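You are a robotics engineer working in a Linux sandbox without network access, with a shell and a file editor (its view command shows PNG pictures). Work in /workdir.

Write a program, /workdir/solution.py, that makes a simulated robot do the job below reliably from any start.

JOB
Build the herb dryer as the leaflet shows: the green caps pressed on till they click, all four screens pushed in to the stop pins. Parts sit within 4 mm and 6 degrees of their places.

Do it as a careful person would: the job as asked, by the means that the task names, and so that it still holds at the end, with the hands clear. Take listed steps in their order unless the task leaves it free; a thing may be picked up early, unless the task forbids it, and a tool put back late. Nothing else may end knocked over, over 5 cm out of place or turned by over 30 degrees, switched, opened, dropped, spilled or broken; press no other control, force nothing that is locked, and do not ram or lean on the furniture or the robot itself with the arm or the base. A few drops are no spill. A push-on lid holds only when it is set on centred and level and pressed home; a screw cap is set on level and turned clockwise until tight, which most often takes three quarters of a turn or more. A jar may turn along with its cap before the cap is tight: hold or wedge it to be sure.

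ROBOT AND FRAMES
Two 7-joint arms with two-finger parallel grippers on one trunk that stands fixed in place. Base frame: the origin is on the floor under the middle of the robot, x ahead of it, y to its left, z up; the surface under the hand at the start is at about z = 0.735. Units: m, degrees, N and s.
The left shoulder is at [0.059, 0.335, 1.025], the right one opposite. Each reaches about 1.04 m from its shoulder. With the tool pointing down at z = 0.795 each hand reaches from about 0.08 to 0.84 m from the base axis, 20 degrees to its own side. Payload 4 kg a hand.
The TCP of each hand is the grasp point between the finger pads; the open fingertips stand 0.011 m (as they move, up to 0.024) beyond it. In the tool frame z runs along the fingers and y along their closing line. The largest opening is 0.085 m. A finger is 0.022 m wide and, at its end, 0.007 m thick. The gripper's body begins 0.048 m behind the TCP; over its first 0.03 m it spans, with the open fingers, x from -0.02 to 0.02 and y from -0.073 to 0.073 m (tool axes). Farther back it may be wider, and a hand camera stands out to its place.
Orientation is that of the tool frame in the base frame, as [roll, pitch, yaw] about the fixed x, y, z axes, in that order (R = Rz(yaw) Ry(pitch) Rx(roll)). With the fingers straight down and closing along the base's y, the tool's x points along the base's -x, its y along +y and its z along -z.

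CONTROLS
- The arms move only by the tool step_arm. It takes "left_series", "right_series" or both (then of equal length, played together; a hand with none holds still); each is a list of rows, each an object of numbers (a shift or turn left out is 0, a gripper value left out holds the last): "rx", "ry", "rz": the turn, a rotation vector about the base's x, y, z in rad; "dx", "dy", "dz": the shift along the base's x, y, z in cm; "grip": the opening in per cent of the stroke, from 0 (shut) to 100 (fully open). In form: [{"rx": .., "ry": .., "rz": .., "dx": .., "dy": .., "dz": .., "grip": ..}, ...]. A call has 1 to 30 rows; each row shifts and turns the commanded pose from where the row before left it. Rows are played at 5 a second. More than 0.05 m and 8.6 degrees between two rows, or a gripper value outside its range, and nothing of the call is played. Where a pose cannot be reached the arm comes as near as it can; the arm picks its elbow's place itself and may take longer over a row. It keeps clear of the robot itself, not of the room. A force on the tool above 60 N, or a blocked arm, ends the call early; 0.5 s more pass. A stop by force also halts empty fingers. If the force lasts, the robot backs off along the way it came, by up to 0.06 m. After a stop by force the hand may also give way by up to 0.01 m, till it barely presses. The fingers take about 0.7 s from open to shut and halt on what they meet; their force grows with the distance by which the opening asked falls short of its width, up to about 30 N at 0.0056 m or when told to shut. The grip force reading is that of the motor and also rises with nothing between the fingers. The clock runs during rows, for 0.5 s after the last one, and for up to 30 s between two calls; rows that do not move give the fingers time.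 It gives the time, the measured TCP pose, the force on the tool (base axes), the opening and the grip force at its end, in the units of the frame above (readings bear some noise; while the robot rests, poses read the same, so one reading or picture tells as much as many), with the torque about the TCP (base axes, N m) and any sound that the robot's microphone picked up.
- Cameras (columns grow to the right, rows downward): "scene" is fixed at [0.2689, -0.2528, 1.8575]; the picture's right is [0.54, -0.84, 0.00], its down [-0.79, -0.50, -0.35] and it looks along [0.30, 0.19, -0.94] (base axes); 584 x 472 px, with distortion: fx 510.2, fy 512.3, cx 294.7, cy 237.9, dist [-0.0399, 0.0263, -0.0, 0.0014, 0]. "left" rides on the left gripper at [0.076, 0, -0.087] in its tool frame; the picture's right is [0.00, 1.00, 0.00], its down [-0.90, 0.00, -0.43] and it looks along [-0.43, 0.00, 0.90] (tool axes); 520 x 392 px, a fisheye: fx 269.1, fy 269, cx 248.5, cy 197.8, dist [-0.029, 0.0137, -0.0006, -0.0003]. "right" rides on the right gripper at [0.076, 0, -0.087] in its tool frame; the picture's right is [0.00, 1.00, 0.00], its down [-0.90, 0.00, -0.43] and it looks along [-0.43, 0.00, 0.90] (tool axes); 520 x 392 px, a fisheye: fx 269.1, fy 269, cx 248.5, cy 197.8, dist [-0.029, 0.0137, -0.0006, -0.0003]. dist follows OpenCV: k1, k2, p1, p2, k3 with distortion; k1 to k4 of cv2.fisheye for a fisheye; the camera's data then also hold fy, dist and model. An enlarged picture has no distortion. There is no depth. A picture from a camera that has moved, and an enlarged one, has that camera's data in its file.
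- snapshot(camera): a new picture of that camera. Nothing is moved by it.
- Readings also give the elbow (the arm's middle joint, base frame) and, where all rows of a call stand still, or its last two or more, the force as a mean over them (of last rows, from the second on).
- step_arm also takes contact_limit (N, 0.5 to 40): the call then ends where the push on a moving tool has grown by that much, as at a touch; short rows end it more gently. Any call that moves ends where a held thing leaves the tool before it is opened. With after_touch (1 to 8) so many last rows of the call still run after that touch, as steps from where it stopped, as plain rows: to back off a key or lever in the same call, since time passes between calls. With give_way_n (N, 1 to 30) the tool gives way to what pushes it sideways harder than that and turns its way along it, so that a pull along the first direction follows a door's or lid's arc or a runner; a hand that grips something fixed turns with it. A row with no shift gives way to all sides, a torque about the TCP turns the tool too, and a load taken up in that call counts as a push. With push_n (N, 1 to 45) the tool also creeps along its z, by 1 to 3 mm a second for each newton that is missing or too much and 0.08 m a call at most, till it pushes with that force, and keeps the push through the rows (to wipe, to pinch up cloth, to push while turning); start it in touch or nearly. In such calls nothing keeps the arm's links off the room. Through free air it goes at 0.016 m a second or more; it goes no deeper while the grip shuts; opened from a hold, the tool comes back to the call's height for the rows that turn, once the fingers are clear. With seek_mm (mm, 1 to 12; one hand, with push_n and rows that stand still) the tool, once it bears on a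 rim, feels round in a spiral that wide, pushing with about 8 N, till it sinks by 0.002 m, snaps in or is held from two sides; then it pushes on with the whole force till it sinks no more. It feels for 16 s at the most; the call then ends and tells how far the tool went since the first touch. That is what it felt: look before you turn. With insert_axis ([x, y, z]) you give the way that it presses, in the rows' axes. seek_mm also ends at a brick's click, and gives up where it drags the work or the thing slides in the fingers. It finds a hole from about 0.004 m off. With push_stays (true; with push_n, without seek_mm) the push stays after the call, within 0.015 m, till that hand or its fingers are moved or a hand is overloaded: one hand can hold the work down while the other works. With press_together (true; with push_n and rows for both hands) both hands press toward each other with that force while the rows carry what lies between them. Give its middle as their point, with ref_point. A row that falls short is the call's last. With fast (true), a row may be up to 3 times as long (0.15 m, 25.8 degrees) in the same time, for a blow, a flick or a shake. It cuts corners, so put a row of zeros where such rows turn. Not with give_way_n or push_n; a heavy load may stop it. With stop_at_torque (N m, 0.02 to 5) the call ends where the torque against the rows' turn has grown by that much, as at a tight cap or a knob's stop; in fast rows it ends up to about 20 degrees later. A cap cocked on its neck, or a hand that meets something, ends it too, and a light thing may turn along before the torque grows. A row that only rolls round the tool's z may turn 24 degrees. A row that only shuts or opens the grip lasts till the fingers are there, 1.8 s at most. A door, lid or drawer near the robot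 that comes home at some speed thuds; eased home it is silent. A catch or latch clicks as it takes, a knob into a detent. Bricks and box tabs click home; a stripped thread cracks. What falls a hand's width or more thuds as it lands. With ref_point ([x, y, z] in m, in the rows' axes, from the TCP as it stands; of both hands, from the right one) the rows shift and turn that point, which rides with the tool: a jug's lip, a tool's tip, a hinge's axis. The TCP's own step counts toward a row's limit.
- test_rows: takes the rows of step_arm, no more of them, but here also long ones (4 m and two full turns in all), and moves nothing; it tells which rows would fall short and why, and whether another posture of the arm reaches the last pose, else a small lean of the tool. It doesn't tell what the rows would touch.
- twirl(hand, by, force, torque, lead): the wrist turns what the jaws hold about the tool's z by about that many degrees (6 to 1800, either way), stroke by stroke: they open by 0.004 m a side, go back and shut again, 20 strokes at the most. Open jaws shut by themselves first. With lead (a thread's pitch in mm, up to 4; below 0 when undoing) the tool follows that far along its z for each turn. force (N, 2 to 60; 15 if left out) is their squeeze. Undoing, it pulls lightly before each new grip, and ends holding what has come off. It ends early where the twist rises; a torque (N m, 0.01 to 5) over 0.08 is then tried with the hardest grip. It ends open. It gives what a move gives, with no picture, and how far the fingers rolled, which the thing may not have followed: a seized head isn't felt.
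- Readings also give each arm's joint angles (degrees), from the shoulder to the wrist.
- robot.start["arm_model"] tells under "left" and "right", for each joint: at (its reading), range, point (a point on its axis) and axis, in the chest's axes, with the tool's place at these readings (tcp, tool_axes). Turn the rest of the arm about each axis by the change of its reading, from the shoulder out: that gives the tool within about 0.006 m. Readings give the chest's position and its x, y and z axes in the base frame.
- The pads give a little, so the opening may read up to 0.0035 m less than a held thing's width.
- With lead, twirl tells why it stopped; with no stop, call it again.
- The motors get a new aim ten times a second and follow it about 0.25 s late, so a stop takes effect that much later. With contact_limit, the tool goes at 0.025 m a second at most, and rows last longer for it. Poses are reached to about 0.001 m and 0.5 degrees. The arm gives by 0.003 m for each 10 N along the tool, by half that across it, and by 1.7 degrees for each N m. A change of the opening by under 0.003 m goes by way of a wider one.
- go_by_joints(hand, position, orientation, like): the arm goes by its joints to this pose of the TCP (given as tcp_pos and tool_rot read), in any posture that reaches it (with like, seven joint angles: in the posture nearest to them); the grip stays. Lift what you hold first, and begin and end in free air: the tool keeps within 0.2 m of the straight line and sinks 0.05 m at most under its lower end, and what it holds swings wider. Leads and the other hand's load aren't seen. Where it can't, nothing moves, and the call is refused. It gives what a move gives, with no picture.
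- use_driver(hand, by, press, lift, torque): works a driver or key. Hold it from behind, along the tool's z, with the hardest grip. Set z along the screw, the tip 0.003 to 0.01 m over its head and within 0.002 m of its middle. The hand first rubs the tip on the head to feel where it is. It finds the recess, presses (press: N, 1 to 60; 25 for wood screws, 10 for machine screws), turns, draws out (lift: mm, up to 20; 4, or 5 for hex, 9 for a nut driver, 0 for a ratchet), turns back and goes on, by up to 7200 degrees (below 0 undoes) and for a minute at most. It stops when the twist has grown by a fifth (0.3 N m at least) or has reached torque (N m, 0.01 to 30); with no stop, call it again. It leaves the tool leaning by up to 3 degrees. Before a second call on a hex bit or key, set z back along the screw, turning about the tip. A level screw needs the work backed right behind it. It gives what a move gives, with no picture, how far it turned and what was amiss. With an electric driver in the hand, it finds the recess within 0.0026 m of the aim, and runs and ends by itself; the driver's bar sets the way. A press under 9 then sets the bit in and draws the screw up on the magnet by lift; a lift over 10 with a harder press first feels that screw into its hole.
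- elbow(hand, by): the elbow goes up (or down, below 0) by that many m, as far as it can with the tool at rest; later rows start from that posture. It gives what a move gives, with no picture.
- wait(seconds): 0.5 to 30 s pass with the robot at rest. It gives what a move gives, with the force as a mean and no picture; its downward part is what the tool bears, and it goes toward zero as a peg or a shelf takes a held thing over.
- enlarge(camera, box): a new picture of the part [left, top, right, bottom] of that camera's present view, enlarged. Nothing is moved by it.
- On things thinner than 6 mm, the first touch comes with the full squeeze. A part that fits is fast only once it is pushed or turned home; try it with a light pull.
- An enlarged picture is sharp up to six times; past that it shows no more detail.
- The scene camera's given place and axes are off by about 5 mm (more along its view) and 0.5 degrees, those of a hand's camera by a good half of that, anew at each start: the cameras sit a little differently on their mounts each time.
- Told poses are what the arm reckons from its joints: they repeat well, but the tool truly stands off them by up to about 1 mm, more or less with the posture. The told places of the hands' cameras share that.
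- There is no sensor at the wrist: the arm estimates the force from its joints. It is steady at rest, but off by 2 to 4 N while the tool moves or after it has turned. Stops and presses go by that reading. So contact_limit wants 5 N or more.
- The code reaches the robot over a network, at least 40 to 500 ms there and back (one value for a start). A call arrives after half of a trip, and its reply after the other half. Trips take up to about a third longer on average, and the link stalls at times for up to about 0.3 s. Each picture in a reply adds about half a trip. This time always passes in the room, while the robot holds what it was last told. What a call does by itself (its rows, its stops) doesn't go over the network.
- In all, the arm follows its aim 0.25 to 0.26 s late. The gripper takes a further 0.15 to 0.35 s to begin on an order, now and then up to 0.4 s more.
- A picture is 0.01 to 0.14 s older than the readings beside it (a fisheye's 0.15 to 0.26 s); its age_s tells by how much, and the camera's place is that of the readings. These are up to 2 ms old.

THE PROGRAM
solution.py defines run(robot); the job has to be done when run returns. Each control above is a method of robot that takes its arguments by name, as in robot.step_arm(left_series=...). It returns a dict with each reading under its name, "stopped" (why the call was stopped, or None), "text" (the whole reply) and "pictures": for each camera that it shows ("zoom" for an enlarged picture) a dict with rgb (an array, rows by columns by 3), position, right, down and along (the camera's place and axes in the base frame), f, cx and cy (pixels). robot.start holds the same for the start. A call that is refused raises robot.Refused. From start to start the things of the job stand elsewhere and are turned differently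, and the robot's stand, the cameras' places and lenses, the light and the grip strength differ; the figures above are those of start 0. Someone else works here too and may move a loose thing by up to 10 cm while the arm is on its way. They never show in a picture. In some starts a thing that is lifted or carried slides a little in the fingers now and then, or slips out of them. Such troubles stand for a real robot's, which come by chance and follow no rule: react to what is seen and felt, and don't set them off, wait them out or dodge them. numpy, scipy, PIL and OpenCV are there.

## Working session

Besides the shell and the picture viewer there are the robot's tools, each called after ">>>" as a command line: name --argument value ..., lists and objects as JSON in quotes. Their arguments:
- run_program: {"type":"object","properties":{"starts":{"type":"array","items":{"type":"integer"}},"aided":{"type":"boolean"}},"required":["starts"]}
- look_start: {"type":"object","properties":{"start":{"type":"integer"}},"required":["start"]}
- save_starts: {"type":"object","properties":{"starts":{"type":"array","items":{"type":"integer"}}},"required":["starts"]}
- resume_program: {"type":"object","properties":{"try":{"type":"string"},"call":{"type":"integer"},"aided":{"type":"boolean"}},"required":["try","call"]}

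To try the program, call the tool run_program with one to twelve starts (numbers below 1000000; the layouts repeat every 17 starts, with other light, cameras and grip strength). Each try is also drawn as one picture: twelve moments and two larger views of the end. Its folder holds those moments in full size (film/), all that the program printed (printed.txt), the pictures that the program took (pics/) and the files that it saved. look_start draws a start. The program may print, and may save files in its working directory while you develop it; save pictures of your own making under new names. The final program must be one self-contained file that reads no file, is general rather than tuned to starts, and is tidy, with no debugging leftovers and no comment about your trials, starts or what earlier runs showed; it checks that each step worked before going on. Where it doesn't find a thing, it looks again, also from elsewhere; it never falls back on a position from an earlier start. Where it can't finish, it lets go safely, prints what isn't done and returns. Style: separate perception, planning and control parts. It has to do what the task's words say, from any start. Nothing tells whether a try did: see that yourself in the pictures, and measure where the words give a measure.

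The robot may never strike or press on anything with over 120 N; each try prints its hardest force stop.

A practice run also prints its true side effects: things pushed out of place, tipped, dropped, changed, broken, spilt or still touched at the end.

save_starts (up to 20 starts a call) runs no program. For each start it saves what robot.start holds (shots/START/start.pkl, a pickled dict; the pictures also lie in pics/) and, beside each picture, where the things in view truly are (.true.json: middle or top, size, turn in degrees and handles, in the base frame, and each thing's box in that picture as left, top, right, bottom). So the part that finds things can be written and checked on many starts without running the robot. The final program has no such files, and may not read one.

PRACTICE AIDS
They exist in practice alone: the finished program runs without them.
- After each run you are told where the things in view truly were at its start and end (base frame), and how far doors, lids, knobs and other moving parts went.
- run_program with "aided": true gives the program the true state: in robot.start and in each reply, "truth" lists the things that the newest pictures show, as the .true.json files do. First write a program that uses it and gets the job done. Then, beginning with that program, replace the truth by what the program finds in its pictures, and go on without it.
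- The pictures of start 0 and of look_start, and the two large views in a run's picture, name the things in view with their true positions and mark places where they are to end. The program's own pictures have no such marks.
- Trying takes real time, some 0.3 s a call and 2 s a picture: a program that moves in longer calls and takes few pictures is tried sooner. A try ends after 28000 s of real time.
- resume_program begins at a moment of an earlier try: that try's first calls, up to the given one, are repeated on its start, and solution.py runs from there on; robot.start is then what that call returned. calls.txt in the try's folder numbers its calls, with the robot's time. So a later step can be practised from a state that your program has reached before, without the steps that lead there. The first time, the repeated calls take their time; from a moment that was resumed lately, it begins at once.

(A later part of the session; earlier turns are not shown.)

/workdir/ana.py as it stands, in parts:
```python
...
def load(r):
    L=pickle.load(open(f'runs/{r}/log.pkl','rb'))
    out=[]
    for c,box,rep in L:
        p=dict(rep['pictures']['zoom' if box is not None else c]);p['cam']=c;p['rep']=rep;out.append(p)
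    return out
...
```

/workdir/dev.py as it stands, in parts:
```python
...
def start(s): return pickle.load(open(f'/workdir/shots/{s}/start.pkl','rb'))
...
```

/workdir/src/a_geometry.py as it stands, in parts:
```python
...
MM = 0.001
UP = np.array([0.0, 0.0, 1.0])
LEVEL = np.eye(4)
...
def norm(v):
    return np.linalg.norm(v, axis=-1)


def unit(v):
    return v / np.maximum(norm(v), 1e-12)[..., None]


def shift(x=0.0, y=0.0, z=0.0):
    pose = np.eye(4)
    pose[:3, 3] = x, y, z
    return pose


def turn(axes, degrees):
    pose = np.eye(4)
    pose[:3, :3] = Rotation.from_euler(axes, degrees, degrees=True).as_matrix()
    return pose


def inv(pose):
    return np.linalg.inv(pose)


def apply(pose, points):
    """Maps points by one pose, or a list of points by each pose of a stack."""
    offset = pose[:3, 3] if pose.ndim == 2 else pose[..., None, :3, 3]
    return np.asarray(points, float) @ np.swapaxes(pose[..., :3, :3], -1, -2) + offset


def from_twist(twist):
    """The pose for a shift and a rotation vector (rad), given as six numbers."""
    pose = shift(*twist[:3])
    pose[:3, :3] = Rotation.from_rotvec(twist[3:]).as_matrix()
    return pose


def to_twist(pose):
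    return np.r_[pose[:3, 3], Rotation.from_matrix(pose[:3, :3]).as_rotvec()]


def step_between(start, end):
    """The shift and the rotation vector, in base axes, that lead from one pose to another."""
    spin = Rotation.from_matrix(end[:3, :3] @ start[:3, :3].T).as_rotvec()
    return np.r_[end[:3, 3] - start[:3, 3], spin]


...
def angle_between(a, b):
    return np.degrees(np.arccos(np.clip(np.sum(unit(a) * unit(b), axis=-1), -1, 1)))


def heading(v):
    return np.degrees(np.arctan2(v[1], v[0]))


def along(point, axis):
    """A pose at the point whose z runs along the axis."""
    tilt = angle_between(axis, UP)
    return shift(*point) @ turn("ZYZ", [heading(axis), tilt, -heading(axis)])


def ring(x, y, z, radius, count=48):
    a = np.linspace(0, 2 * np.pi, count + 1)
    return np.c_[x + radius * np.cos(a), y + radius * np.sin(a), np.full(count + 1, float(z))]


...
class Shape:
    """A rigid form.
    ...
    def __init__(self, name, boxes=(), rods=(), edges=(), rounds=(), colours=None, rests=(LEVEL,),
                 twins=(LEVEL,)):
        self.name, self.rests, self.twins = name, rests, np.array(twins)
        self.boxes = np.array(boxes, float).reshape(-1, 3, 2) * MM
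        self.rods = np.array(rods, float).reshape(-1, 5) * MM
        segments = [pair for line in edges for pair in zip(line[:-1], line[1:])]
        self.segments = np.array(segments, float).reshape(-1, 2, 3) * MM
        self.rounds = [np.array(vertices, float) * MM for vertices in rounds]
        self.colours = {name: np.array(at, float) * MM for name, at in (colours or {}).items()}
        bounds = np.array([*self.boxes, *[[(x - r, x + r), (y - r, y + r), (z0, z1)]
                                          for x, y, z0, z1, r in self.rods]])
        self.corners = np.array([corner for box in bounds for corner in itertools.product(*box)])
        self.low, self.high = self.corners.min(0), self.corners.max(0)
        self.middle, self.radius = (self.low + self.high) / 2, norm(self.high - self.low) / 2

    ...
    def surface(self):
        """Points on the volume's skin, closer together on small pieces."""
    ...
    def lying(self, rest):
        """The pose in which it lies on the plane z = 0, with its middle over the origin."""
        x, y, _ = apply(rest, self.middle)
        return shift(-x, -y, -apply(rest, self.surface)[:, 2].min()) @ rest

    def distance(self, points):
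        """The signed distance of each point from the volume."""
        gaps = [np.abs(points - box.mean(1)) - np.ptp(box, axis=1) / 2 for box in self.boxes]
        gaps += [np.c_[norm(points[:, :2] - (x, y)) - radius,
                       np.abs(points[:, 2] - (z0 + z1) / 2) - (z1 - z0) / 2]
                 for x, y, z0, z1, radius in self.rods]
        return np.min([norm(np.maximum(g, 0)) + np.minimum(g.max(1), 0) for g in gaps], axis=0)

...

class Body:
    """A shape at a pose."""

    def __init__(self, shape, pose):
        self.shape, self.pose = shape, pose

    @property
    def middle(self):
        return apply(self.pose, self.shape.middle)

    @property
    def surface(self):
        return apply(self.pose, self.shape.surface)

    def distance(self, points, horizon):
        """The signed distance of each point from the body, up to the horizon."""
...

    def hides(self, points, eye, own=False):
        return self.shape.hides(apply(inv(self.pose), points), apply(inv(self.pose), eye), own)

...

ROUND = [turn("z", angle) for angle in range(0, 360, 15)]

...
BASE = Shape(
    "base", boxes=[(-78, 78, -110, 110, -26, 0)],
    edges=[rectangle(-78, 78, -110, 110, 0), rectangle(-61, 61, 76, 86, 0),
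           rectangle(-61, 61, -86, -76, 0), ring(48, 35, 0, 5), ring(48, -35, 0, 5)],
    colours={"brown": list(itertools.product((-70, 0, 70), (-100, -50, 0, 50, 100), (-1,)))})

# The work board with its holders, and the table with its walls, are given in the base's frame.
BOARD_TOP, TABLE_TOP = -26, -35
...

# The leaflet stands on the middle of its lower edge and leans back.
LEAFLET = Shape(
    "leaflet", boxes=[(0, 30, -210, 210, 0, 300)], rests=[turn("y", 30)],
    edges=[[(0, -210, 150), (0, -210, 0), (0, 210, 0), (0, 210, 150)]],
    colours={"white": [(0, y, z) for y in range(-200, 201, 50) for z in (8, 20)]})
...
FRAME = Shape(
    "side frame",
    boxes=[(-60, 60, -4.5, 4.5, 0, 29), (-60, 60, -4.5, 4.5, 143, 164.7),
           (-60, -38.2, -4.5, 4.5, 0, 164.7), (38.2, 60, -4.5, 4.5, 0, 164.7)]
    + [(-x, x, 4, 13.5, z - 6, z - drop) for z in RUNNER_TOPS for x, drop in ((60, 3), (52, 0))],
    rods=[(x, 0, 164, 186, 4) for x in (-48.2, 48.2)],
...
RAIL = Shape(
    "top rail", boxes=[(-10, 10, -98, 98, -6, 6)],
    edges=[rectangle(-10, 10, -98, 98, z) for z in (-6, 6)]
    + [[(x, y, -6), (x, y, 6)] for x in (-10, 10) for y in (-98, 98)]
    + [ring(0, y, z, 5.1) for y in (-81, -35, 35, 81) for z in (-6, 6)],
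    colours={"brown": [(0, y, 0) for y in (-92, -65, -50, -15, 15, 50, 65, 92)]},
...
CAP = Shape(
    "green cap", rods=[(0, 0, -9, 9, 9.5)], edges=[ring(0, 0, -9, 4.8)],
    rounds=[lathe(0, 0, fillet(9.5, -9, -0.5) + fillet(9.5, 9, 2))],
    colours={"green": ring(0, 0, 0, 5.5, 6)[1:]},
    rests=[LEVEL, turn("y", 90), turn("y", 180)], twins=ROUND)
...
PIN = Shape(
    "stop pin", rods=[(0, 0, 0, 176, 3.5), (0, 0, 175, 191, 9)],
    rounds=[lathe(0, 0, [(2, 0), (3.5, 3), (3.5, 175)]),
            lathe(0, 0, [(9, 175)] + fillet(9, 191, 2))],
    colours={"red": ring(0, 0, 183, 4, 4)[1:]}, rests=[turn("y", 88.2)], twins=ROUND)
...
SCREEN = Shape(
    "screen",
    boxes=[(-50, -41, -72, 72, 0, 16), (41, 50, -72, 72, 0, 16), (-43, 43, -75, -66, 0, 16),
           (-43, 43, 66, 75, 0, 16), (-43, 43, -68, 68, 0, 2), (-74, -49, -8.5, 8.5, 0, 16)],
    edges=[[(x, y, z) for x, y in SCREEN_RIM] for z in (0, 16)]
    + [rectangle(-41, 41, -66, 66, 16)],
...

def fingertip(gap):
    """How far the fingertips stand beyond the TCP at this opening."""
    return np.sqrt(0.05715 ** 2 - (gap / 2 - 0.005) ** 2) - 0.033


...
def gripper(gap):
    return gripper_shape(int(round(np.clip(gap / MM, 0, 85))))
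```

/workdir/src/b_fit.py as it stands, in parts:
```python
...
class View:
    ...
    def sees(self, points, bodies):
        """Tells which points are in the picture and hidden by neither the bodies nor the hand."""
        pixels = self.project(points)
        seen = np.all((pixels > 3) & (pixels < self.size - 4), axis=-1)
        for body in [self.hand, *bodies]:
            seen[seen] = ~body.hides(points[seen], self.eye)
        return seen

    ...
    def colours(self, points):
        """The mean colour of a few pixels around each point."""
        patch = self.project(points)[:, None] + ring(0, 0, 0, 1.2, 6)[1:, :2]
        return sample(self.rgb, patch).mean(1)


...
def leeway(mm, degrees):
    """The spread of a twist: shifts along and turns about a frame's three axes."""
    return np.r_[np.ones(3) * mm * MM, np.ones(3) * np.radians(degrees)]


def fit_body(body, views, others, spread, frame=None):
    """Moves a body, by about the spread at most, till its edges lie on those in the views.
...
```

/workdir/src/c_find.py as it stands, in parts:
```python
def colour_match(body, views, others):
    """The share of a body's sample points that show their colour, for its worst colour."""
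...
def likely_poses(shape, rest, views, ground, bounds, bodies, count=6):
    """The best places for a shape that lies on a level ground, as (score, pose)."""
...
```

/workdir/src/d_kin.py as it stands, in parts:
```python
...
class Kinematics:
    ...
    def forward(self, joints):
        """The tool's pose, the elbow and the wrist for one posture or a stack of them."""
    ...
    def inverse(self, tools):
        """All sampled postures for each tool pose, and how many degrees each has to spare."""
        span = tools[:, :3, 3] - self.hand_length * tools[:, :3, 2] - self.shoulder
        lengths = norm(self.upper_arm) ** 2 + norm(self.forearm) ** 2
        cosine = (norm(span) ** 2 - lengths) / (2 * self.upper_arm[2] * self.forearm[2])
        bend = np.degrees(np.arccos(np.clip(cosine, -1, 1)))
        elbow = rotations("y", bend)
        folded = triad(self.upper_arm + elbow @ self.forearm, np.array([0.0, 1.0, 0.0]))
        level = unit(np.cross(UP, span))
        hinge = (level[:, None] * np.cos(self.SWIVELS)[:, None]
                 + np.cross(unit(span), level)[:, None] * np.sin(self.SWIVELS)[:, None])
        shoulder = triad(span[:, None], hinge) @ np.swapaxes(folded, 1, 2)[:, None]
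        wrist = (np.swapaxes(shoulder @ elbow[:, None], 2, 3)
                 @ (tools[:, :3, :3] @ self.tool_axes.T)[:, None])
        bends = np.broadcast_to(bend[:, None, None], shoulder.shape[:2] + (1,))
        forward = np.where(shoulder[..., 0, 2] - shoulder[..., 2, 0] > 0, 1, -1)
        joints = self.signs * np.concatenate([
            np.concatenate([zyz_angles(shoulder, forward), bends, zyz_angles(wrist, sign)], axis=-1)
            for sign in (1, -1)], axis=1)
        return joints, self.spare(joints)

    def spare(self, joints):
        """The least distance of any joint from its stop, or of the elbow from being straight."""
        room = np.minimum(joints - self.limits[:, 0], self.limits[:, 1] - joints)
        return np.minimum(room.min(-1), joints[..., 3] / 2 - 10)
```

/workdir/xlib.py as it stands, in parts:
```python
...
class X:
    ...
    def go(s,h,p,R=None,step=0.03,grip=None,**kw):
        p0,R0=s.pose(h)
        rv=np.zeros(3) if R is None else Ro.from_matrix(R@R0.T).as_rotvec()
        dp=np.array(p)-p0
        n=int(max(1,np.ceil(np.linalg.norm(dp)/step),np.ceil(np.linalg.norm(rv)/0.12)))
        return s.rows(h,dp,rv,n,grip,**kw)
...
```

```bash
cd /workdir && python3 - <<'EOF'
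s=open('src/a_geometry.py').read()
a=s.index('# The work board with its holders');b=s.index('# The leaflet stands')
s=s[:a]+'''# The work board with its holders, the table and the wall are given in the base's frame.
BOARD = Shape("work board", boxes=[(-210, 90, -400, 400, -35, -26)])
HOLDERS = Shape("holders", boxes=[(-41, 61, y - 5, y + 5, -26, -7) for y in (-350, -330, 330, 350)]
                + [(-119, -91, y - 14, y + 14, -26, 19) for y in (-340, 340)])
TABLE = Shape("table", boxes=[(-250, 550, -570, 630, -200, -35)])
WALL = Shape("wall", boxes=[(-1000, 550, 615, 900, -200, 1200)])
TRUNK = Shape("trunk", boxes=[(-150, 150, -450, 450, 600, 750)],
              rods=[(-50, 0, 700, 2000, 50), (59, -335, 700, 1080, 55), (59, 335, 700, 1080, 55)])

'''+s[b:]
s=s.replace('''

def fingertip(gap):''','''
KIT = {FRAME: 2, PIN: 2, SCREEN: 4, RAIL: 2, CAP: 4}
IN_HOLDERS = {
    FRAME: [shift(0.01, 0, -0.026) @ turn("z", yaw) @ shift(y=-0.34) for yaw in (0, 180)],
    PIN: [shift(-0.105, y, -0.026) for y in (-0.34, 0.34)]}

# The hand camera in the tool frame, and the line of sight that passes well clear of the fingers.
CAMERA = shift(0.076, 0, -0.0865) @ turn("YZ", [-25.5, 90])
SIGHT = CAMERA @ turn("x", 13)


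def fingertip(gap):''')
s=s.replace('''class Body:
    """A shape at a pose."""
''','''class Body:
    """A shape at a pose."""
''').replace('''    def hides(self, points, eye, own=False):
        return self.shape''','''    def nearest_twin(self, pose):
        """Of all poses that look like the given one, that which is nearest to the body's own."""
        if self.shape.twins is ROUND:
            relative = inv(self.pose) @ pose
            return self.pose @ along(relative[:3, 3], relative[:3, 2])
        return max(pose @ self.shape.twins, key=lambda twin: np.trace(inv(self.pose) @ twin))

    def is_near(self, pose, mm, degrees):
        twin = self.nearest_twin(pose)
        return (norm(apply(twin, self.shape.middle) - self.middle) < mm * MM
                and norm(step_between(self.pose, twin)[3:]) < np.radians(degrees))

    def hides(self, points, eye, own=False):
        return self.shape''').replace('self.name, self.rests, self.twins = name, rests, np.array(twins)','self.name, self.rests, self.twins = name, rests, np.asarray(twins)').replace('ROUND = [turn("z", angle) for angle in range(0, 360, 15)]','ROUND = np.array([turn("z", angle) for angle in range(0, 360, 15)])')
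open('src/a_geometry.py','w').write(s)
EOF
cat >> src/c_find.py <<'EOF'


def mouth_evidence(cap, views, others):
    """Above 0 if the cap's end faces look as they should: dark at the mouth, plain at the top."""
    votes = []
    for view, end in itertools.product(views, (-1, 1)):
        face = apply(cap.pose, np.vstack([ring(0, 0, 9 * end, r, 8)[1:] for r in (2, 7)]) * MM)
        facing = angle_between(view.eye - face[0], end * cap.pose[:3, 2]) < 62
        if facing and view.sees(face, others).all():
            inner, outer = np.median(view.colours(face).sum(1).reshape(2, -1), axis=1)
            votes.append(end * np.clip((inner / (outer + 1) - 0.68) / 0.2, -1, 1))
    return np.mean(votes) if votes else 0.0


class Workplace:
    """What is known of the things on the table."""

    SEARCHED = (-0.33, 0.40), (-0.60, 0.62)

    def __init__(self, base_pose):
        self.base, self.board, self.table = (Body(s, base_pose) for s in (BASE, BOARD, TABLE))
        self.grounds = [self.base, self.board, self.table]
        self.fixtures = self.grounds + [Body(HOLDERS, base_pose), Body(WALL, base_pose)]
        self.loose = [Body(shape, base_pose @ pose)
                      for shape, poses in IN_HOLDERS.items() for pose in poses]
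        self.fitted = []
        self.leaflet = None

    def bodies(self, but=None):
        return [body for body in [*self.fixtures, *self.loose, *self.fitted, self.leaflet]
                if body is not but and body is not None]

    def missing(self):
        return [shape for shape, count in KIT.items()
                if sum(body.shape is shape for body in self.bodies()) < count]

    def ground_under(self, point):
        """The uppermost of base, board and table that lies under the point, if any."""
        x, y, _ = apply(inv(self.base.pose), point)
        return next((ground for ground in self.grounds
                     if np.all(ground.shape.low[:2] < (x, y))
                     and np.all(ground.shape.high[:2] > (x, y))), None)

    def top_of(self, ground):
        return self.base.pose @ shift(z=ground.shape.high[2])

    def find_leaflet(self, views):
        bounds = (0.1, 0.5), self.SEARCHED[1]
        fits = [fit_body(Body(LEAFLET, pose), views, self.fixtures,
                         leeway((5, 15, 1), (0.2, 1, 2)), shift(*pose[:3, 3]))
                for _, pose in likely_poses(LEAFLET, LEAFLET.rests[0], views,
                                            self.top_of(self.table), bounds, self.fixtures, 3)]
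        best = max(fits, key=lambda fit: fit.support, default=None)
        if best and best.support > 0.5:
            self.leaflet = Body(LEAFLET, best.pose)

    def find_loose_parts(self, views):
        """Looks for all parts that are not yet fitted: where they usually lie first."""
        self.loose = []
        for shape, poses in IN_HOLDERS.items():
            for pose in poses:
                self._admit(Body(shape, self.base.pose @ pose), views, leeway((3, 1, 1), 1.5))
        for choice, grounds in ((slice(1), self.grounds[1:]), (slice(None), self.grounds)):
            for shape in self.missing():
                found = [(score, pose) for rest in shape.rests[choice] for ground in grounds
                         for score, pose in likely_poses(shape, rest, views, self.top_of(ground),
                                                         self._bounds(ground, shape), self.bodies())
                         if score > 0.35 and self._lies_on(Body(shape, pose), ground)]
                for _, pose in sorted(found, key=lambda entry: -entry[0]):
                    if shape in self.missing():
                        self._admit(Body(shape, pose), views, leeway((3, 3, 2), 2))

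    def _bounds(self, ground, shape):
        low, high = ground.shape.low[:2] - shape.radius, ground.shape.high[:2] + shape.radius
        return np.clip([low, high], *np.transpose(self.SEARCHED)).T

    def _lies_on(self, body, ground):
        return any(self.ground_under(point) is ground for point in ring(*body.middle, 6 * MM, 4))

    def _admit(self, body, views, spread):
        others = self.bodies()
        core = apply(body.pose, np.vstack(list(body.shape.colours.values())))
        if any(np.mean(other.distance(core, 0.01) < 2 * MM) > 0.2
               for other in self.loose + self.fitted):
            return
        fit = fit_body(body, views, others, spread, shift(*body.pose[:3, 3]))
        body.pose = fit.pose
        if fit.support > 0.5 and colour_match(body, views, others) > 0.5:
            self.loose.append(body)

    def measure_loose(self, part, views):
        """Finds a part's exact pose, however it lies, in close views. Tells if it is there."""
        others, centre = self.bodies(but=part), shift(*part.middle)
        if part.shape is CAP:
            attitudes = [LEVEL, turn("y", 180)] + [turn("ZY", [a, 90]) for a in range(0, 360, 45)]
            fits = [fit_body(Body(CAP, centre @ attitude), views, others, leeway(3, (14, 14, 0.1)))
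                    for attitude in attitudes]
            best = max(fits, key=lambda fit: fit.support
                       + 0.2 * mouth_evidence(Body(CAP, fit.pose), views, others))
        else:
            rolls = (0, -30, 30, 90) if part.shape is RAIL else (0,)
            fits = [fit_body(Body(part.shape, part.pose @ turn("y", roll)), views, others,
                             leeway(3, 3), centre) for roll in rolls]
            best = max(fits, key=lambda fit: fit.support)
        part.pose = best.pose
        self._settle(part, views, best.support)
        return best.support > 0.5 and colour_match(part, views, others) > 0.5

    def _settle(self, part, views, support):
        """Lays a part exactly flat if it nearly is and the views bear that out."""
        centre = shift(*part.middle)
        ups = [(part.pose @ twin @ inv(rest))[:3, 2]
               for rest in part.shape.rests for twin in part.shape.twins]
        up = max(ups, key=lambda axis: axis[2])
        if angle_between(up, UP) < 12:
            flat = Body(part.shape, centre @ inv(along(part.middle, up)) @ part.pose)
            fit = fit_body(flat, views, self.bodies(but=part), leeway(1, (0.1, 0.1, 3)), centre)
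            if fit.support > support - 0.06:
                part.pose = fit.pose


def find_base(view, table_height):
    """The dryer's base in a wide view, or None."""
    ground = shift(z=table_height + BASE.low[2] - TABLE.high[2])
    for _, pose in likely_poses(BASE, LEVEL, [view], ground, ((0.15, 1.0), (-0.6, 0.6)), [], 3):
        fits = [fit_body(Body(BASE, pose @ turn("z", yaw)), [view], [], leeway(4, (0.5, 0.5, 2)))
                for yaw in (0, 180)]
        best = max(fits, key=lambda fit: fit.support + 0.03 * fit.pose[0, 0])
        if best.support > 0.7:
            return shift(*best.pose[:3, 3]) @ turn("z", heading(best.pose[:, 0]))
    return None


def calibrate_camera(base, views, others):
    """From views of the base out of several directions: how the camera truly sits on its mount,
    and where the base truly is."""
    fits = [fit_body(base, [view], others, leeway(5, 0.7)) for view in views]
    good = [(view.pose, fit) for view, fit in zip(views, fits) if fit.support > 0.6]
    if len(good) < 3:
        return None

    def unpack(x):
        return from_twist(x[:6]), base.pose @ from_twist(np.r_[x[6:9], 0, 0, x[9]])

    def misfits(x):
        mount, pose = unpack(x)
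        parts = [x[:6] / leeway(3, 0.4)]
        for camera, fit in good:
            doubt = inv(fit.information) + np.diag(leeway(0.3, 0.05) ** 2)
            error = to_twist(inv(pose) @ camera @ mount @ inv(camera) @ fit.pose)
            parts.append(np.linalg.cholesky(inv(doubt)).T @ error)
        return np.concatenate(parts)

    return unpack(least_squares(misfits, np.zeros(10), x_scale=MM, loss="soft_l1", f_scale=2).x)
EOF
cat > src/e_plan.py <<'EOF'


class Setback(Exception):
    """A step did not go as planned; it may still work after a fresh look."""


# A pinch is a place where the fingers can close along its y, with the tool coming down its z and
# tilted about its y: (pose in the part, width in mm, largest tilt, penalty).
PINCHES = {
    FRAME: [(shift(z=0.15), 9, 30, 0)]
    + [(shift(z=0.154) @ turn("x", side), 21.7, 60, 4) for side in (-90, 90)],
    RAIL: [(shift(y=y) @ turn("z", 90), 20, 45, 40 * abs(y)) for y in (0, 0.05)]
    + [(turn("YZ", [90, 90]), 12, 45, 4)],
    CAP: [(shift(z=z), 19, 180, 0) for z in (0, 0.004)],
    PIN: [(shift(z=0.183), 18, 105, 0)],
    SCREEN: [(shift(-0.064, 0, z), 17, 180, 0) for z in (0.008, 0.012)]
    + [(shift(0, y, 0.01), 9, 15, 2) for y in (-0.0705, 0.0705)]
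    + [(shift(0.0455, 0, 0.01) @ turn("z", 90), 9, 15, 2)]}

# The points of a held part that go in first; the hand's camera has to see some of them.
LEADS = {FRAME: [(x, y, 0) for x in (-0.061, 0.061) for y in (-0.005, 0.005)],
         RAIL: [(x, y, 0.006) for x in (-0.005, 0.005) for y in (-0.081, 0.081)],
         CAP: [(0, 0, -0.025), (0, 0, -0.035)],
         PIN: [(0, 0, -0.03), (0, 0, -0.04)],
         SCREEN: [(x, y, 0.016) for x in (-0.042, 0.042) for y in (-0.075, 0.075)]}

FINGER_ROOM = 16 * MM
APPROACH = 45 * MM


class Grasp:
    """The tool's pose in a part's frame, the width between the pads and how awkward it is."""

    def __init__(self, shape, pose, width, penalty=0.0):
        self.pose, self.width = pose, width
        hand, tip = Body(gripper(width), pose), fingertip(width)
        pad = [(x * MM, 0, tip - z * MM) for x in range(-10, 11, 2) for z in range(1, 38, 2)]
        self.area = 4 * np.sum(shape.distance(apply(pose, pad)) < 0)
        self.cost = penalty + 400 / max(self.area, 1)
        eye, leads = (pose @ CAMERA)[:3, 3], np.array(LEADS[shape])
        x, y, z = apply(inv(pose @ CAMERA), leads).T
        self.sight = np.mean((np.abs(x) < 1.2 * z) & (np.abs(y) < 0.85 * z)
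                             & ~hand.hides(leads, eye) & ~shape.hides(leads, eye))


@functools.lru_cache(maxsize=None)
def grasps_of(shape):
    grasps = []
    for site, width, most, penalty in PINCHES[shape]:
        width *= MM
        tilts = [tilt for tilt in range(-165, 181, 15) if abs(tilt) <= most]
        flips = (0,) if shape.twins is ROUND else (0, 180)
        for tilt, flip, depth in itertools.product(tilts, flips, (10, 6.5, 4, 2, -0.5)):
            pose = site @ turn("YZ", [180 + tilt, flip]) @ shift(z=depth * MM - fingertip(width))
            if Body(gripper(width + 4 * MM), pose).distance(shape.surface, 0.01).min() > 1.4 * MM:
                grasps.append(Grasp(shape, pose, width, penalty))
    return [grasp for grasp in grasps if grasp.area > 140]


Reach = namedtuple("Reach", "cost pose outside away")
Transfer = namedtuple("Transfer", "cost arm grasp pick place station")


class Station:
    """A pose at which a part is taken or left, and the straight way by which it goes or comes.

    A reach tells how an arm serves it: the part's pose (of those that look alike), the posture
    with the open hand drawn back, and the posture with the part at the far end of its way."""

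    def __init__(self, planner, part, pose, way):
        self.planner, self.shape, self.pose, self.way = planner, part.shape, pose, way
        self.obstacles = planner.place.bodies(but=part)
        self._postures = functools.lru_cache(None)(self._postures)
        self._crowding = functools.lru_cache(None)(self._crowding)
        ground = planner.place.ground_under(apply(pose, part.shape.middle))
        floor = planner.place.table if ground in (planner.place.table, None) else planner.place.board
        self.floor = planner.place.top_of(floor)[2, 3]

    def reach(self, arm, grasp, coming_from=None):
        """The best way for the arm to serve the station with this grasp, or None."""
        joints, costs = self._postures(arm, grasp)
        if coming_from is not None and len(costs):
            costs = costs + travel_cost(coming_from, joints[0])
        best = None
        for twin in np.argsort(costs.min(1, initial=np.inf)):
            if costs[twin].min() >= (best.cost if best else np.inf):
                break
            totals = costs[twin] + self._crowding(grasp, twin)
            for index in np.argsort(totals):
                if totals[index] >= (best.cost - 0.3 if best else np.inf):
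                    break
                if self.planner.arm_room(arm, joints[:, twin, index]).min() > 15 * MM:
                    best = Reach(totals[index], self.pose @ self.shape.twins[twin],
                                 joints[0, twin, index], joints[2, twin, index])
        return best

    def _postures(self, arm, grasp):
        tools = self.pose @ self.shape.twins @ grasp.pose
        above = apply(tools, gripper(grasp.width).corners)[..., 2].min(1) > self.floor
        if not above.any():
            return None, np.zeros((0, 0))
        keys = np.array([tools @ shift(z=-APPROACH), tools, shift(*self.way) @ tools])
        joints, costs = arm.kinematics.inverse(keys.reshape(-1, 4, 4))
        joints, costs = joints.reshape(3, len(tools), -1, 7), costs.reshape(3, len(tools), -1)
        sweep = np.abs(np.diff(joints, axis=0)).max((0, 3))
        slant = angle_between(tools[:, :3, 2], -UP)[:, None]
        costs = costs.max(0) + sweep / 40 + (slant / 45) ** 2
        return joints, np.where((sweep < 60) & above[:, None], costs, np.inf)

    def _crowding(self, grasp, twin):
        """A penalty for how near the hand comes to other things; infinite if it would touch."""
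        tool = self.pose @ self.shape.twins[twin] @ grasp.pose
        sweeps = ((grasp.width + FINGER_ROOM, [tool @ shift(z=-t * APPROACH) for t in (0, 0.5, 1)]),
                  (grasp.width, [shift(*t * self.way) @ tool for t in (0, 0.25, 0.6, 1)]))
        room = 15 * MM
        for gap, tools in sweeps:
            skin = gripper(gap).surface
            points, slack = apply(np.array(tools), skin), np.where(skin[:, 2] > 0, MM, 5 * MM)
            for body in self.obstacles:
                least = np.min(body.distance(points, 20 * MM) - slack)
                if least < 0:
                    return np.inf
                if body.shape not in (BOARD, TABLE):
                    room = min(room, least)
        return 2 * (1 - room / (15 * MM))


def travel_cost(start, postures):
    return np.abs(postures - start).max(-1) / 100


class Planner:
    """Chooses grasps, postures, points of view and free paths. While one arm works, the other
    waits in its parking posture."""

    MARGIN = 25 * MM
    LINK_RADIUS = 60 * MM

    def __init__(self, place, arms):
        self.place, self.arms = place, arms

    def parking(self, arm):
        side = np.sign(arm.kinematics.shoulder[1])
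        y = side * max(side * self.place.base.pose[1, 3] + 0.44, 0.3)
        joints, costs = arm.kinematics.inverse((shift(0.3, y, 1.08) @ turn("ZY", [90 * side, 180]))[None])
        return joints[0, costs[0].argmin()]

    def _robot_bodies(self, arm, other_joints=None):
        """The trunk and the other arm."""
        other = next(one for one in self.arms if one is not arm)
        joints = self.parking(other) if other_joints is None else other_joints
        tool, elbow, wrist = other.kinematics.forward(joints)
        links = [Body(LINK, along(elbow, end - elbow)) for end in (other.kinematics.shoulder, wrist)]
        return [Body(TRUNK, LEVEL), Body(gripper(0.085), tool), *links]

    def arm_room(self, arm, postures, other_joints=None):
        """For each posture, the distance of the arm's links from all else, and that of its hand
        from the robot itself."""
        tools, elbows, wrists = arm.kinematics.forward(postures)
        steps = np.linspace(0, 1, 6)[:, None, None]
        shoulder = arm.kinematics.shoulder
        centres = np.concatenate([elbows + 0.5 * steps * (shoulder - elbows),
                                  elbows + steps * (wrists - elbows)])
        robot = self._robot_bodies(arm, other_joints)
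        hand = apply(tools, gripper(0.04).corners)
        return np.min([body.distance(centres, 0.12).min(0) - self.LINK_RADIUS
                       for body in robot + self.place.bodies()]
                      + [body.distance(hand, 0.08).min(1) - 0.02 for body in robot], axis=0)

    def room(self, arm, postures, other_joints=None):
        """For each posture, how far the arm, its hand and its load are from touching anything."""
        skin = gripper(arm.gap).surface[::3]
        if arm.load:
            skin = np.vstack([skin, apply(inv(arm.pose), arm.load.surface)])
        points = apply(arm.kinematics.forward(postures)[0], skin)
        return np.min([body.distance(points, 2 * self.MARGIN).min(1)
                       for body in self.place.bodies(but=arm.load)]
                      + [self.arm_room(arm, postures, other_joints)], axis=0)

    def route(self, arm, goal):
        """The postures through which the arm can swing freely to the goal."""
        other = next(one for one in self.arms if one is not arm).joints
        ends = np.array([arm.joints, goal])
        end_room = self.room(arm, ends, other) - 2 * MM
        end_points = arm.kinematics.forward(ends)[0][:, :3, 3]

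        def is_free(a, b):
            path = np.linspace(a, b, int(np.max(np.abs(b - a) / (1.5, 1.5, 2, 2, 3, 3, 6))) + 3)
            track = arm.kinematics.forward(path)[0][:, :3, 3]
            bulge = norm(track - np.linspace(track[0], track[-1], len(track))).max()
            if bulge > 0.17 or track[:, 2].min() < track[[0, -1], 2].min() - 0.035:
                return False
            needed = np.min(end_room + 0.2 * norm(track[:, None] - end_points), axis=1)
            return all(np.all(self.room(arm, path[k::4], other)
                              > np.minimum(needed[k::4], self.MARGIN))
                       for k in range(min(4, len(path))))

        if is_free(*ends):
            return [goal]
        stops = self._detours(arm, *ends)
        stops = stops[self.room(arm, stops, other) > 0.8 * self.MARGIN]
        nodes = np.vstack([stops, ends])
        leg_is_free = functools.lru_cache(None)(lambda a, b: a == b or is_free(nodes[a], nodes[b]))
        lengths = norm(nodes[:, None] - nodes) + 25 * (1 - np.eye(len(nodes)))
        pairs = sorted(itertools.product(range(len(stops)), repeat=2),
                       key=lambda pair: lengths[-2, pair[0]] + lengths[pair] + lengths[pair[1], -1])
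        for first, second in pairs:
            if leg_is_free(-2, first) and leg_is_free(second, -1) and leg_is_free(first, second):
                return [*stops[list(dict.fromkeys([first, second]))], goal]
        raise Setback(f"the {arm.hand} arm has no free path")

    @staticmethod
    def _detours(arm, start, goal):
        """Postures between start and goal with the hand raised, and shifted at random."""
        rng, stops = np.random.default_rng(0), []
        for share, lift, scatter in itertools.product(
                (0, 0.25, 0.5, 0.75, 1), (0.04, 0.09, 0.15, 0.24), (0, 0.5, 1)):
            joints = start + share * (goal - start)
            track = arm.kinematics.forward(joints + np.eye(8, 7))[0][:, :3, 3]
            move = lift * (UP + scatter * rng.normal(size=3) * (1, 1, 0.3))
            stops.append(joints + np.linalg.pinv((track[:7] - track[7]).T) @ move)
        stops = np.array(stops)
        return stops[np.isfinite(arm.kinematics.strain(stops))]

    def viewpoint(self, arm, points, distance, dislike, but=None):
        """A posture from which the hand's camera sees the points. `dislike` rates the directions
        from the points to the eye, together with the tool poses."""
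        target = (points.min(0) + points.max(0)) / 2
        directions = [UP] + [turn("ZY", [azimuth, slant])[:3, 2] for slant in (12, 25, 38, 52, 65)
                             for azimuth in range(0, 360, 45)]
        eyes = np.array([target + scale * distance * d for scale in (1, 1.4) for d in directions])
        tools = np.array([along(eye, target - eye) for eye in eyes])[:, None] @ ROUND[::2] @ inv(SIGHT)
        tools = tools.reshape(-1, 4, 4)
        bodies, points = self.place.bodies(but), points[::len(points) // 40 + 1]
        lines = np.repeat(eyes, len(points), axis=0), np.tile(points, (len(eyes), 1))
        hidden = np.any([body.hides(lines[1], lines[0]) for body in bodies], axis=0)
        eye_costs = 8 * hidden.reshape(len(eyes), -1).mean(1) + 3 * norm(eyes - target) / distance
        joints, costs = arm.kinematics.inverse(tools)
        costs += travel_cost(arm.joints, joints)
        totals = (costs.min(1) + np.repeat(eye_costs, 12)
                  + dislike(np.repeat(unit(eyes - target), 12, axis=0), tools))
        order = np.argsort(totals)[:np.isfinite(totals).sum()]
        for batch in np.array_split(order, len(order) // 12 + 1):
            postures = joints[batch, costs[batch].argmin(1)]
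            if len(batch) and (free := self.room(arm, postures) > 1.2 * self.MARGIN).any():
                return postures[free][0]
        raise Setback(f"the {arm.hand} hand finds no point of view")

    def source(self, part):
        """The station at which a loose part lies."""
        in_holder = part.shape in IN_HOLDERS and part.pose[2, 2] > 0.9
        return Station(self, part, part.pose, UP * (0.07 if in_holder else 0.045))

    def transfer(self, source, target, holds):
        """The best of the holds (arm and grasp) that takes a part from one station to another."""
        best = None
        for arm, grasp, penalty in holds:
            pick = source.reach(arm, grasp, arm.joints)
            if pick and (best is None or penalty + pick.cost < best.cost):
                place = target.reach(arm, grasp, pick.away)
                if place and (best is None or penalty + pick.cost + place.cost < best.cost):
                    best = Transfer(penalty + pick.cost + place.cost, arm, grasp, pick, place, target)
        return best

    def next_transfer(self, part, goal):
        """The move that brings a part to its goal or, if no grasp suits both ends, the first of
        the moves that lay it down in a better way."""
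        source = self.source(part)
        holds = sorted(((arm, grasp, grasp.cost) for arm in self.arms
                        for grasp in grasps_of(part.shape)), key=lambda hold: hold[2])
        last_holds = [(arm, grasp, cost + 3 * (1 - grasp.sight))
                      for arm, grasp, cost in holds if grasp.sight > 0]
        direct = self.transfer(source, goal, last_holds)
        if direct:
            return direct
        first_holds = [hold for hold in holds if source.reach(*hold[:2])]
        onward = [(arm, grasp, cost + reach.cost) for arm, grasp, cost in last_holds
                  if (reach := goal.reach(arm, grasp))]
        stages = self.stages(part) if first_holds else []
        for _ in range(3):
            onward.sort(key=lambda hold: hold[2])
            useful = [(stage, cost) for stage in stages
                      if (cost := next((cost + reach.cost for arm, grasp, cost in onward
                                        if (reach := stage.reach(arm, grasp))), None))]
            moves = ((self.transfer(source, stage, first_holds), cost)
                     for stage, cost in sorted(useful, key=lambda entry: entry[1]))
            moves = list(itertools.islice(((move, cost) for move, cost in moves if move), 5))
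            if moves:
                return min(moves, key=lambda entry: entry[0].cost + entry[1])[0]
            onward = [hold for hold in holds if any(stage.reach(*hold[:2]) for stage, _ in useful)]
        raise Setback(f"no grasp brings the {part.shape.name} to its place")

    def stages(self, part):
        """For each way in which the part can lie, the roomiest spots on the board."""
        cell, top = 5 * MM, self.place.top_of(self.place.board)
        origin = TABLE.low[:2] - 0.1
        floor = np.stack(np.meshgrid(np.arange(origin[0], 0.25, cell),
                                     np.arange(origin[1], 0.6, cell), 0.0, indexing="ij"), -1)[:, :, 0]
        room = np.min([body.distance(apply(top @ shift(z=5 * MM), floor), 0.06)
                       for body in self.place.bodies(but=part)
                       if body.shape not in (BOARD, TABLE)], axis=0)
        spots = floor[::2, ::2].reshape(-1, 3)
        inset = np.minimum(spots - BOARD.low, BOARD.high - spots)[:, :2].min(1)
        spots = spots[inset > min(0.045, 2 * part.shape.radius)]
        stations = []
        for rest in part.shape.rests:
            upright = part.shape.twins is ROUND and abs(rest[2, 2]) > 0.9
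            for yaw in (0,) if upright else range(0, 360, 30):
                pose = turn("z", yaw) @ part.shape.lying(rest)
                outline = apply(pose, part.shape.surface[::2])[:, :2]
                x, y = np.round((spots[:, None, :2] + outline - origin) / cell).astype(int).T
                clear = room[x, y].min(0)
                for wish in ((-0.14, -0.12, 0), (-0.14, 0.12, 0)):
                    best = np.argmax(clear - 0.08 * norm(spots - wish))
                    if clear[best] > 8 * MM:
                        stations.append(
                            Station(self, part, top @ shift(*spots[best]) @ pose, 0.04 * UP))
        return stations
EOF
python3 - <<'EOF'
s=open('/workdir/src/d_kin.py').read()
a=s.index('        return joints, self.spare(joints)')
s=s[:a]+'''        swivel = (np.tile(self.SWIVELS, 2) / np.radians(40)) ** 2
        return joints, self.strain(joints) + swivel

    def strain(self, joints):
        """A penalty for joints near their stops and for a nearly straight elbow, wrist or
        shoulder; infinite where the arm should not go."""
        room = np.minimum(joints - self.limits[:, 0], self.limits[:, 1] - joints).min(-1)
        room = np.min([room, joints[..., 3] / 2 - 6, np.abs(joints[..., 5]),
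                       np.abs(joints[..., 1]) + 8], axis=0)
        return np.where(room > 6, (np.maximum(28 - room, 0) / 13) ** 2, np.inf)
'''
s=s.replace('"""All sampled postures for each tool pose, and how many degrees each has to spare."""','"""All sampled postures for each tool pose, and how awkward each is."""')
open('/workdir/src/d_kin.py','w').write(s)
s=open('/workdir/src/a_geometry.py').read()
s=s.replace('''
# The leaflet stands''','''LINK = Shape("link", rods=[(0, 0, -50, 370, 60)])

# The leaflet stands''')
open('/workdir/src/a_geometry.py','w').write(s)
EOF
grep -h "stopped\|sound\|heard" runs/00[2-6]*/printed.txt | sed 's/.*el \[[^]]*\]//' | cut -c1-330 | sort | uniq | head; python3 -c "
import pickle;st=pickle.load(open('/workdir/shots/0/start.pkl','rb'));print(list(st));print(st['arm_model']['left']['range'])"
```

```text
 ["stopped in row 9 (right hand): the force on the tool changed by as much as was asked; the commanded pose now lies on the row's line, as far along as the tool got"]
stopped in row 10 (left hand): the arm was blocked (upper arm on something outside); the commanded pose is now the measured one dict_keys([])
['stopped', 'text', 'clock', 'left_tcp_pos', 'left_tool_rot', 'left_contact_force', 'left_torque', 'left_finger_gap', 'left_grasp_force', 'left_joint angles', 'left_elbow', 'right_tcp_pos', 'right_tool_rot', 'right_contact_force', 'right_torque', 'right_finger_gap', 'right_grasp_force', 'right_joint angles', 'right_elbow', 'chest position', 'chest axes', 'pictures', 'arm_model']
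[[-175.0, 175.0], [-126.0, 126.0], [-175.0, 175.0], [2.0, 145.0], [-175.0, 175.0], [-117.0, 117.0], [-175.0, 175.0]]
```

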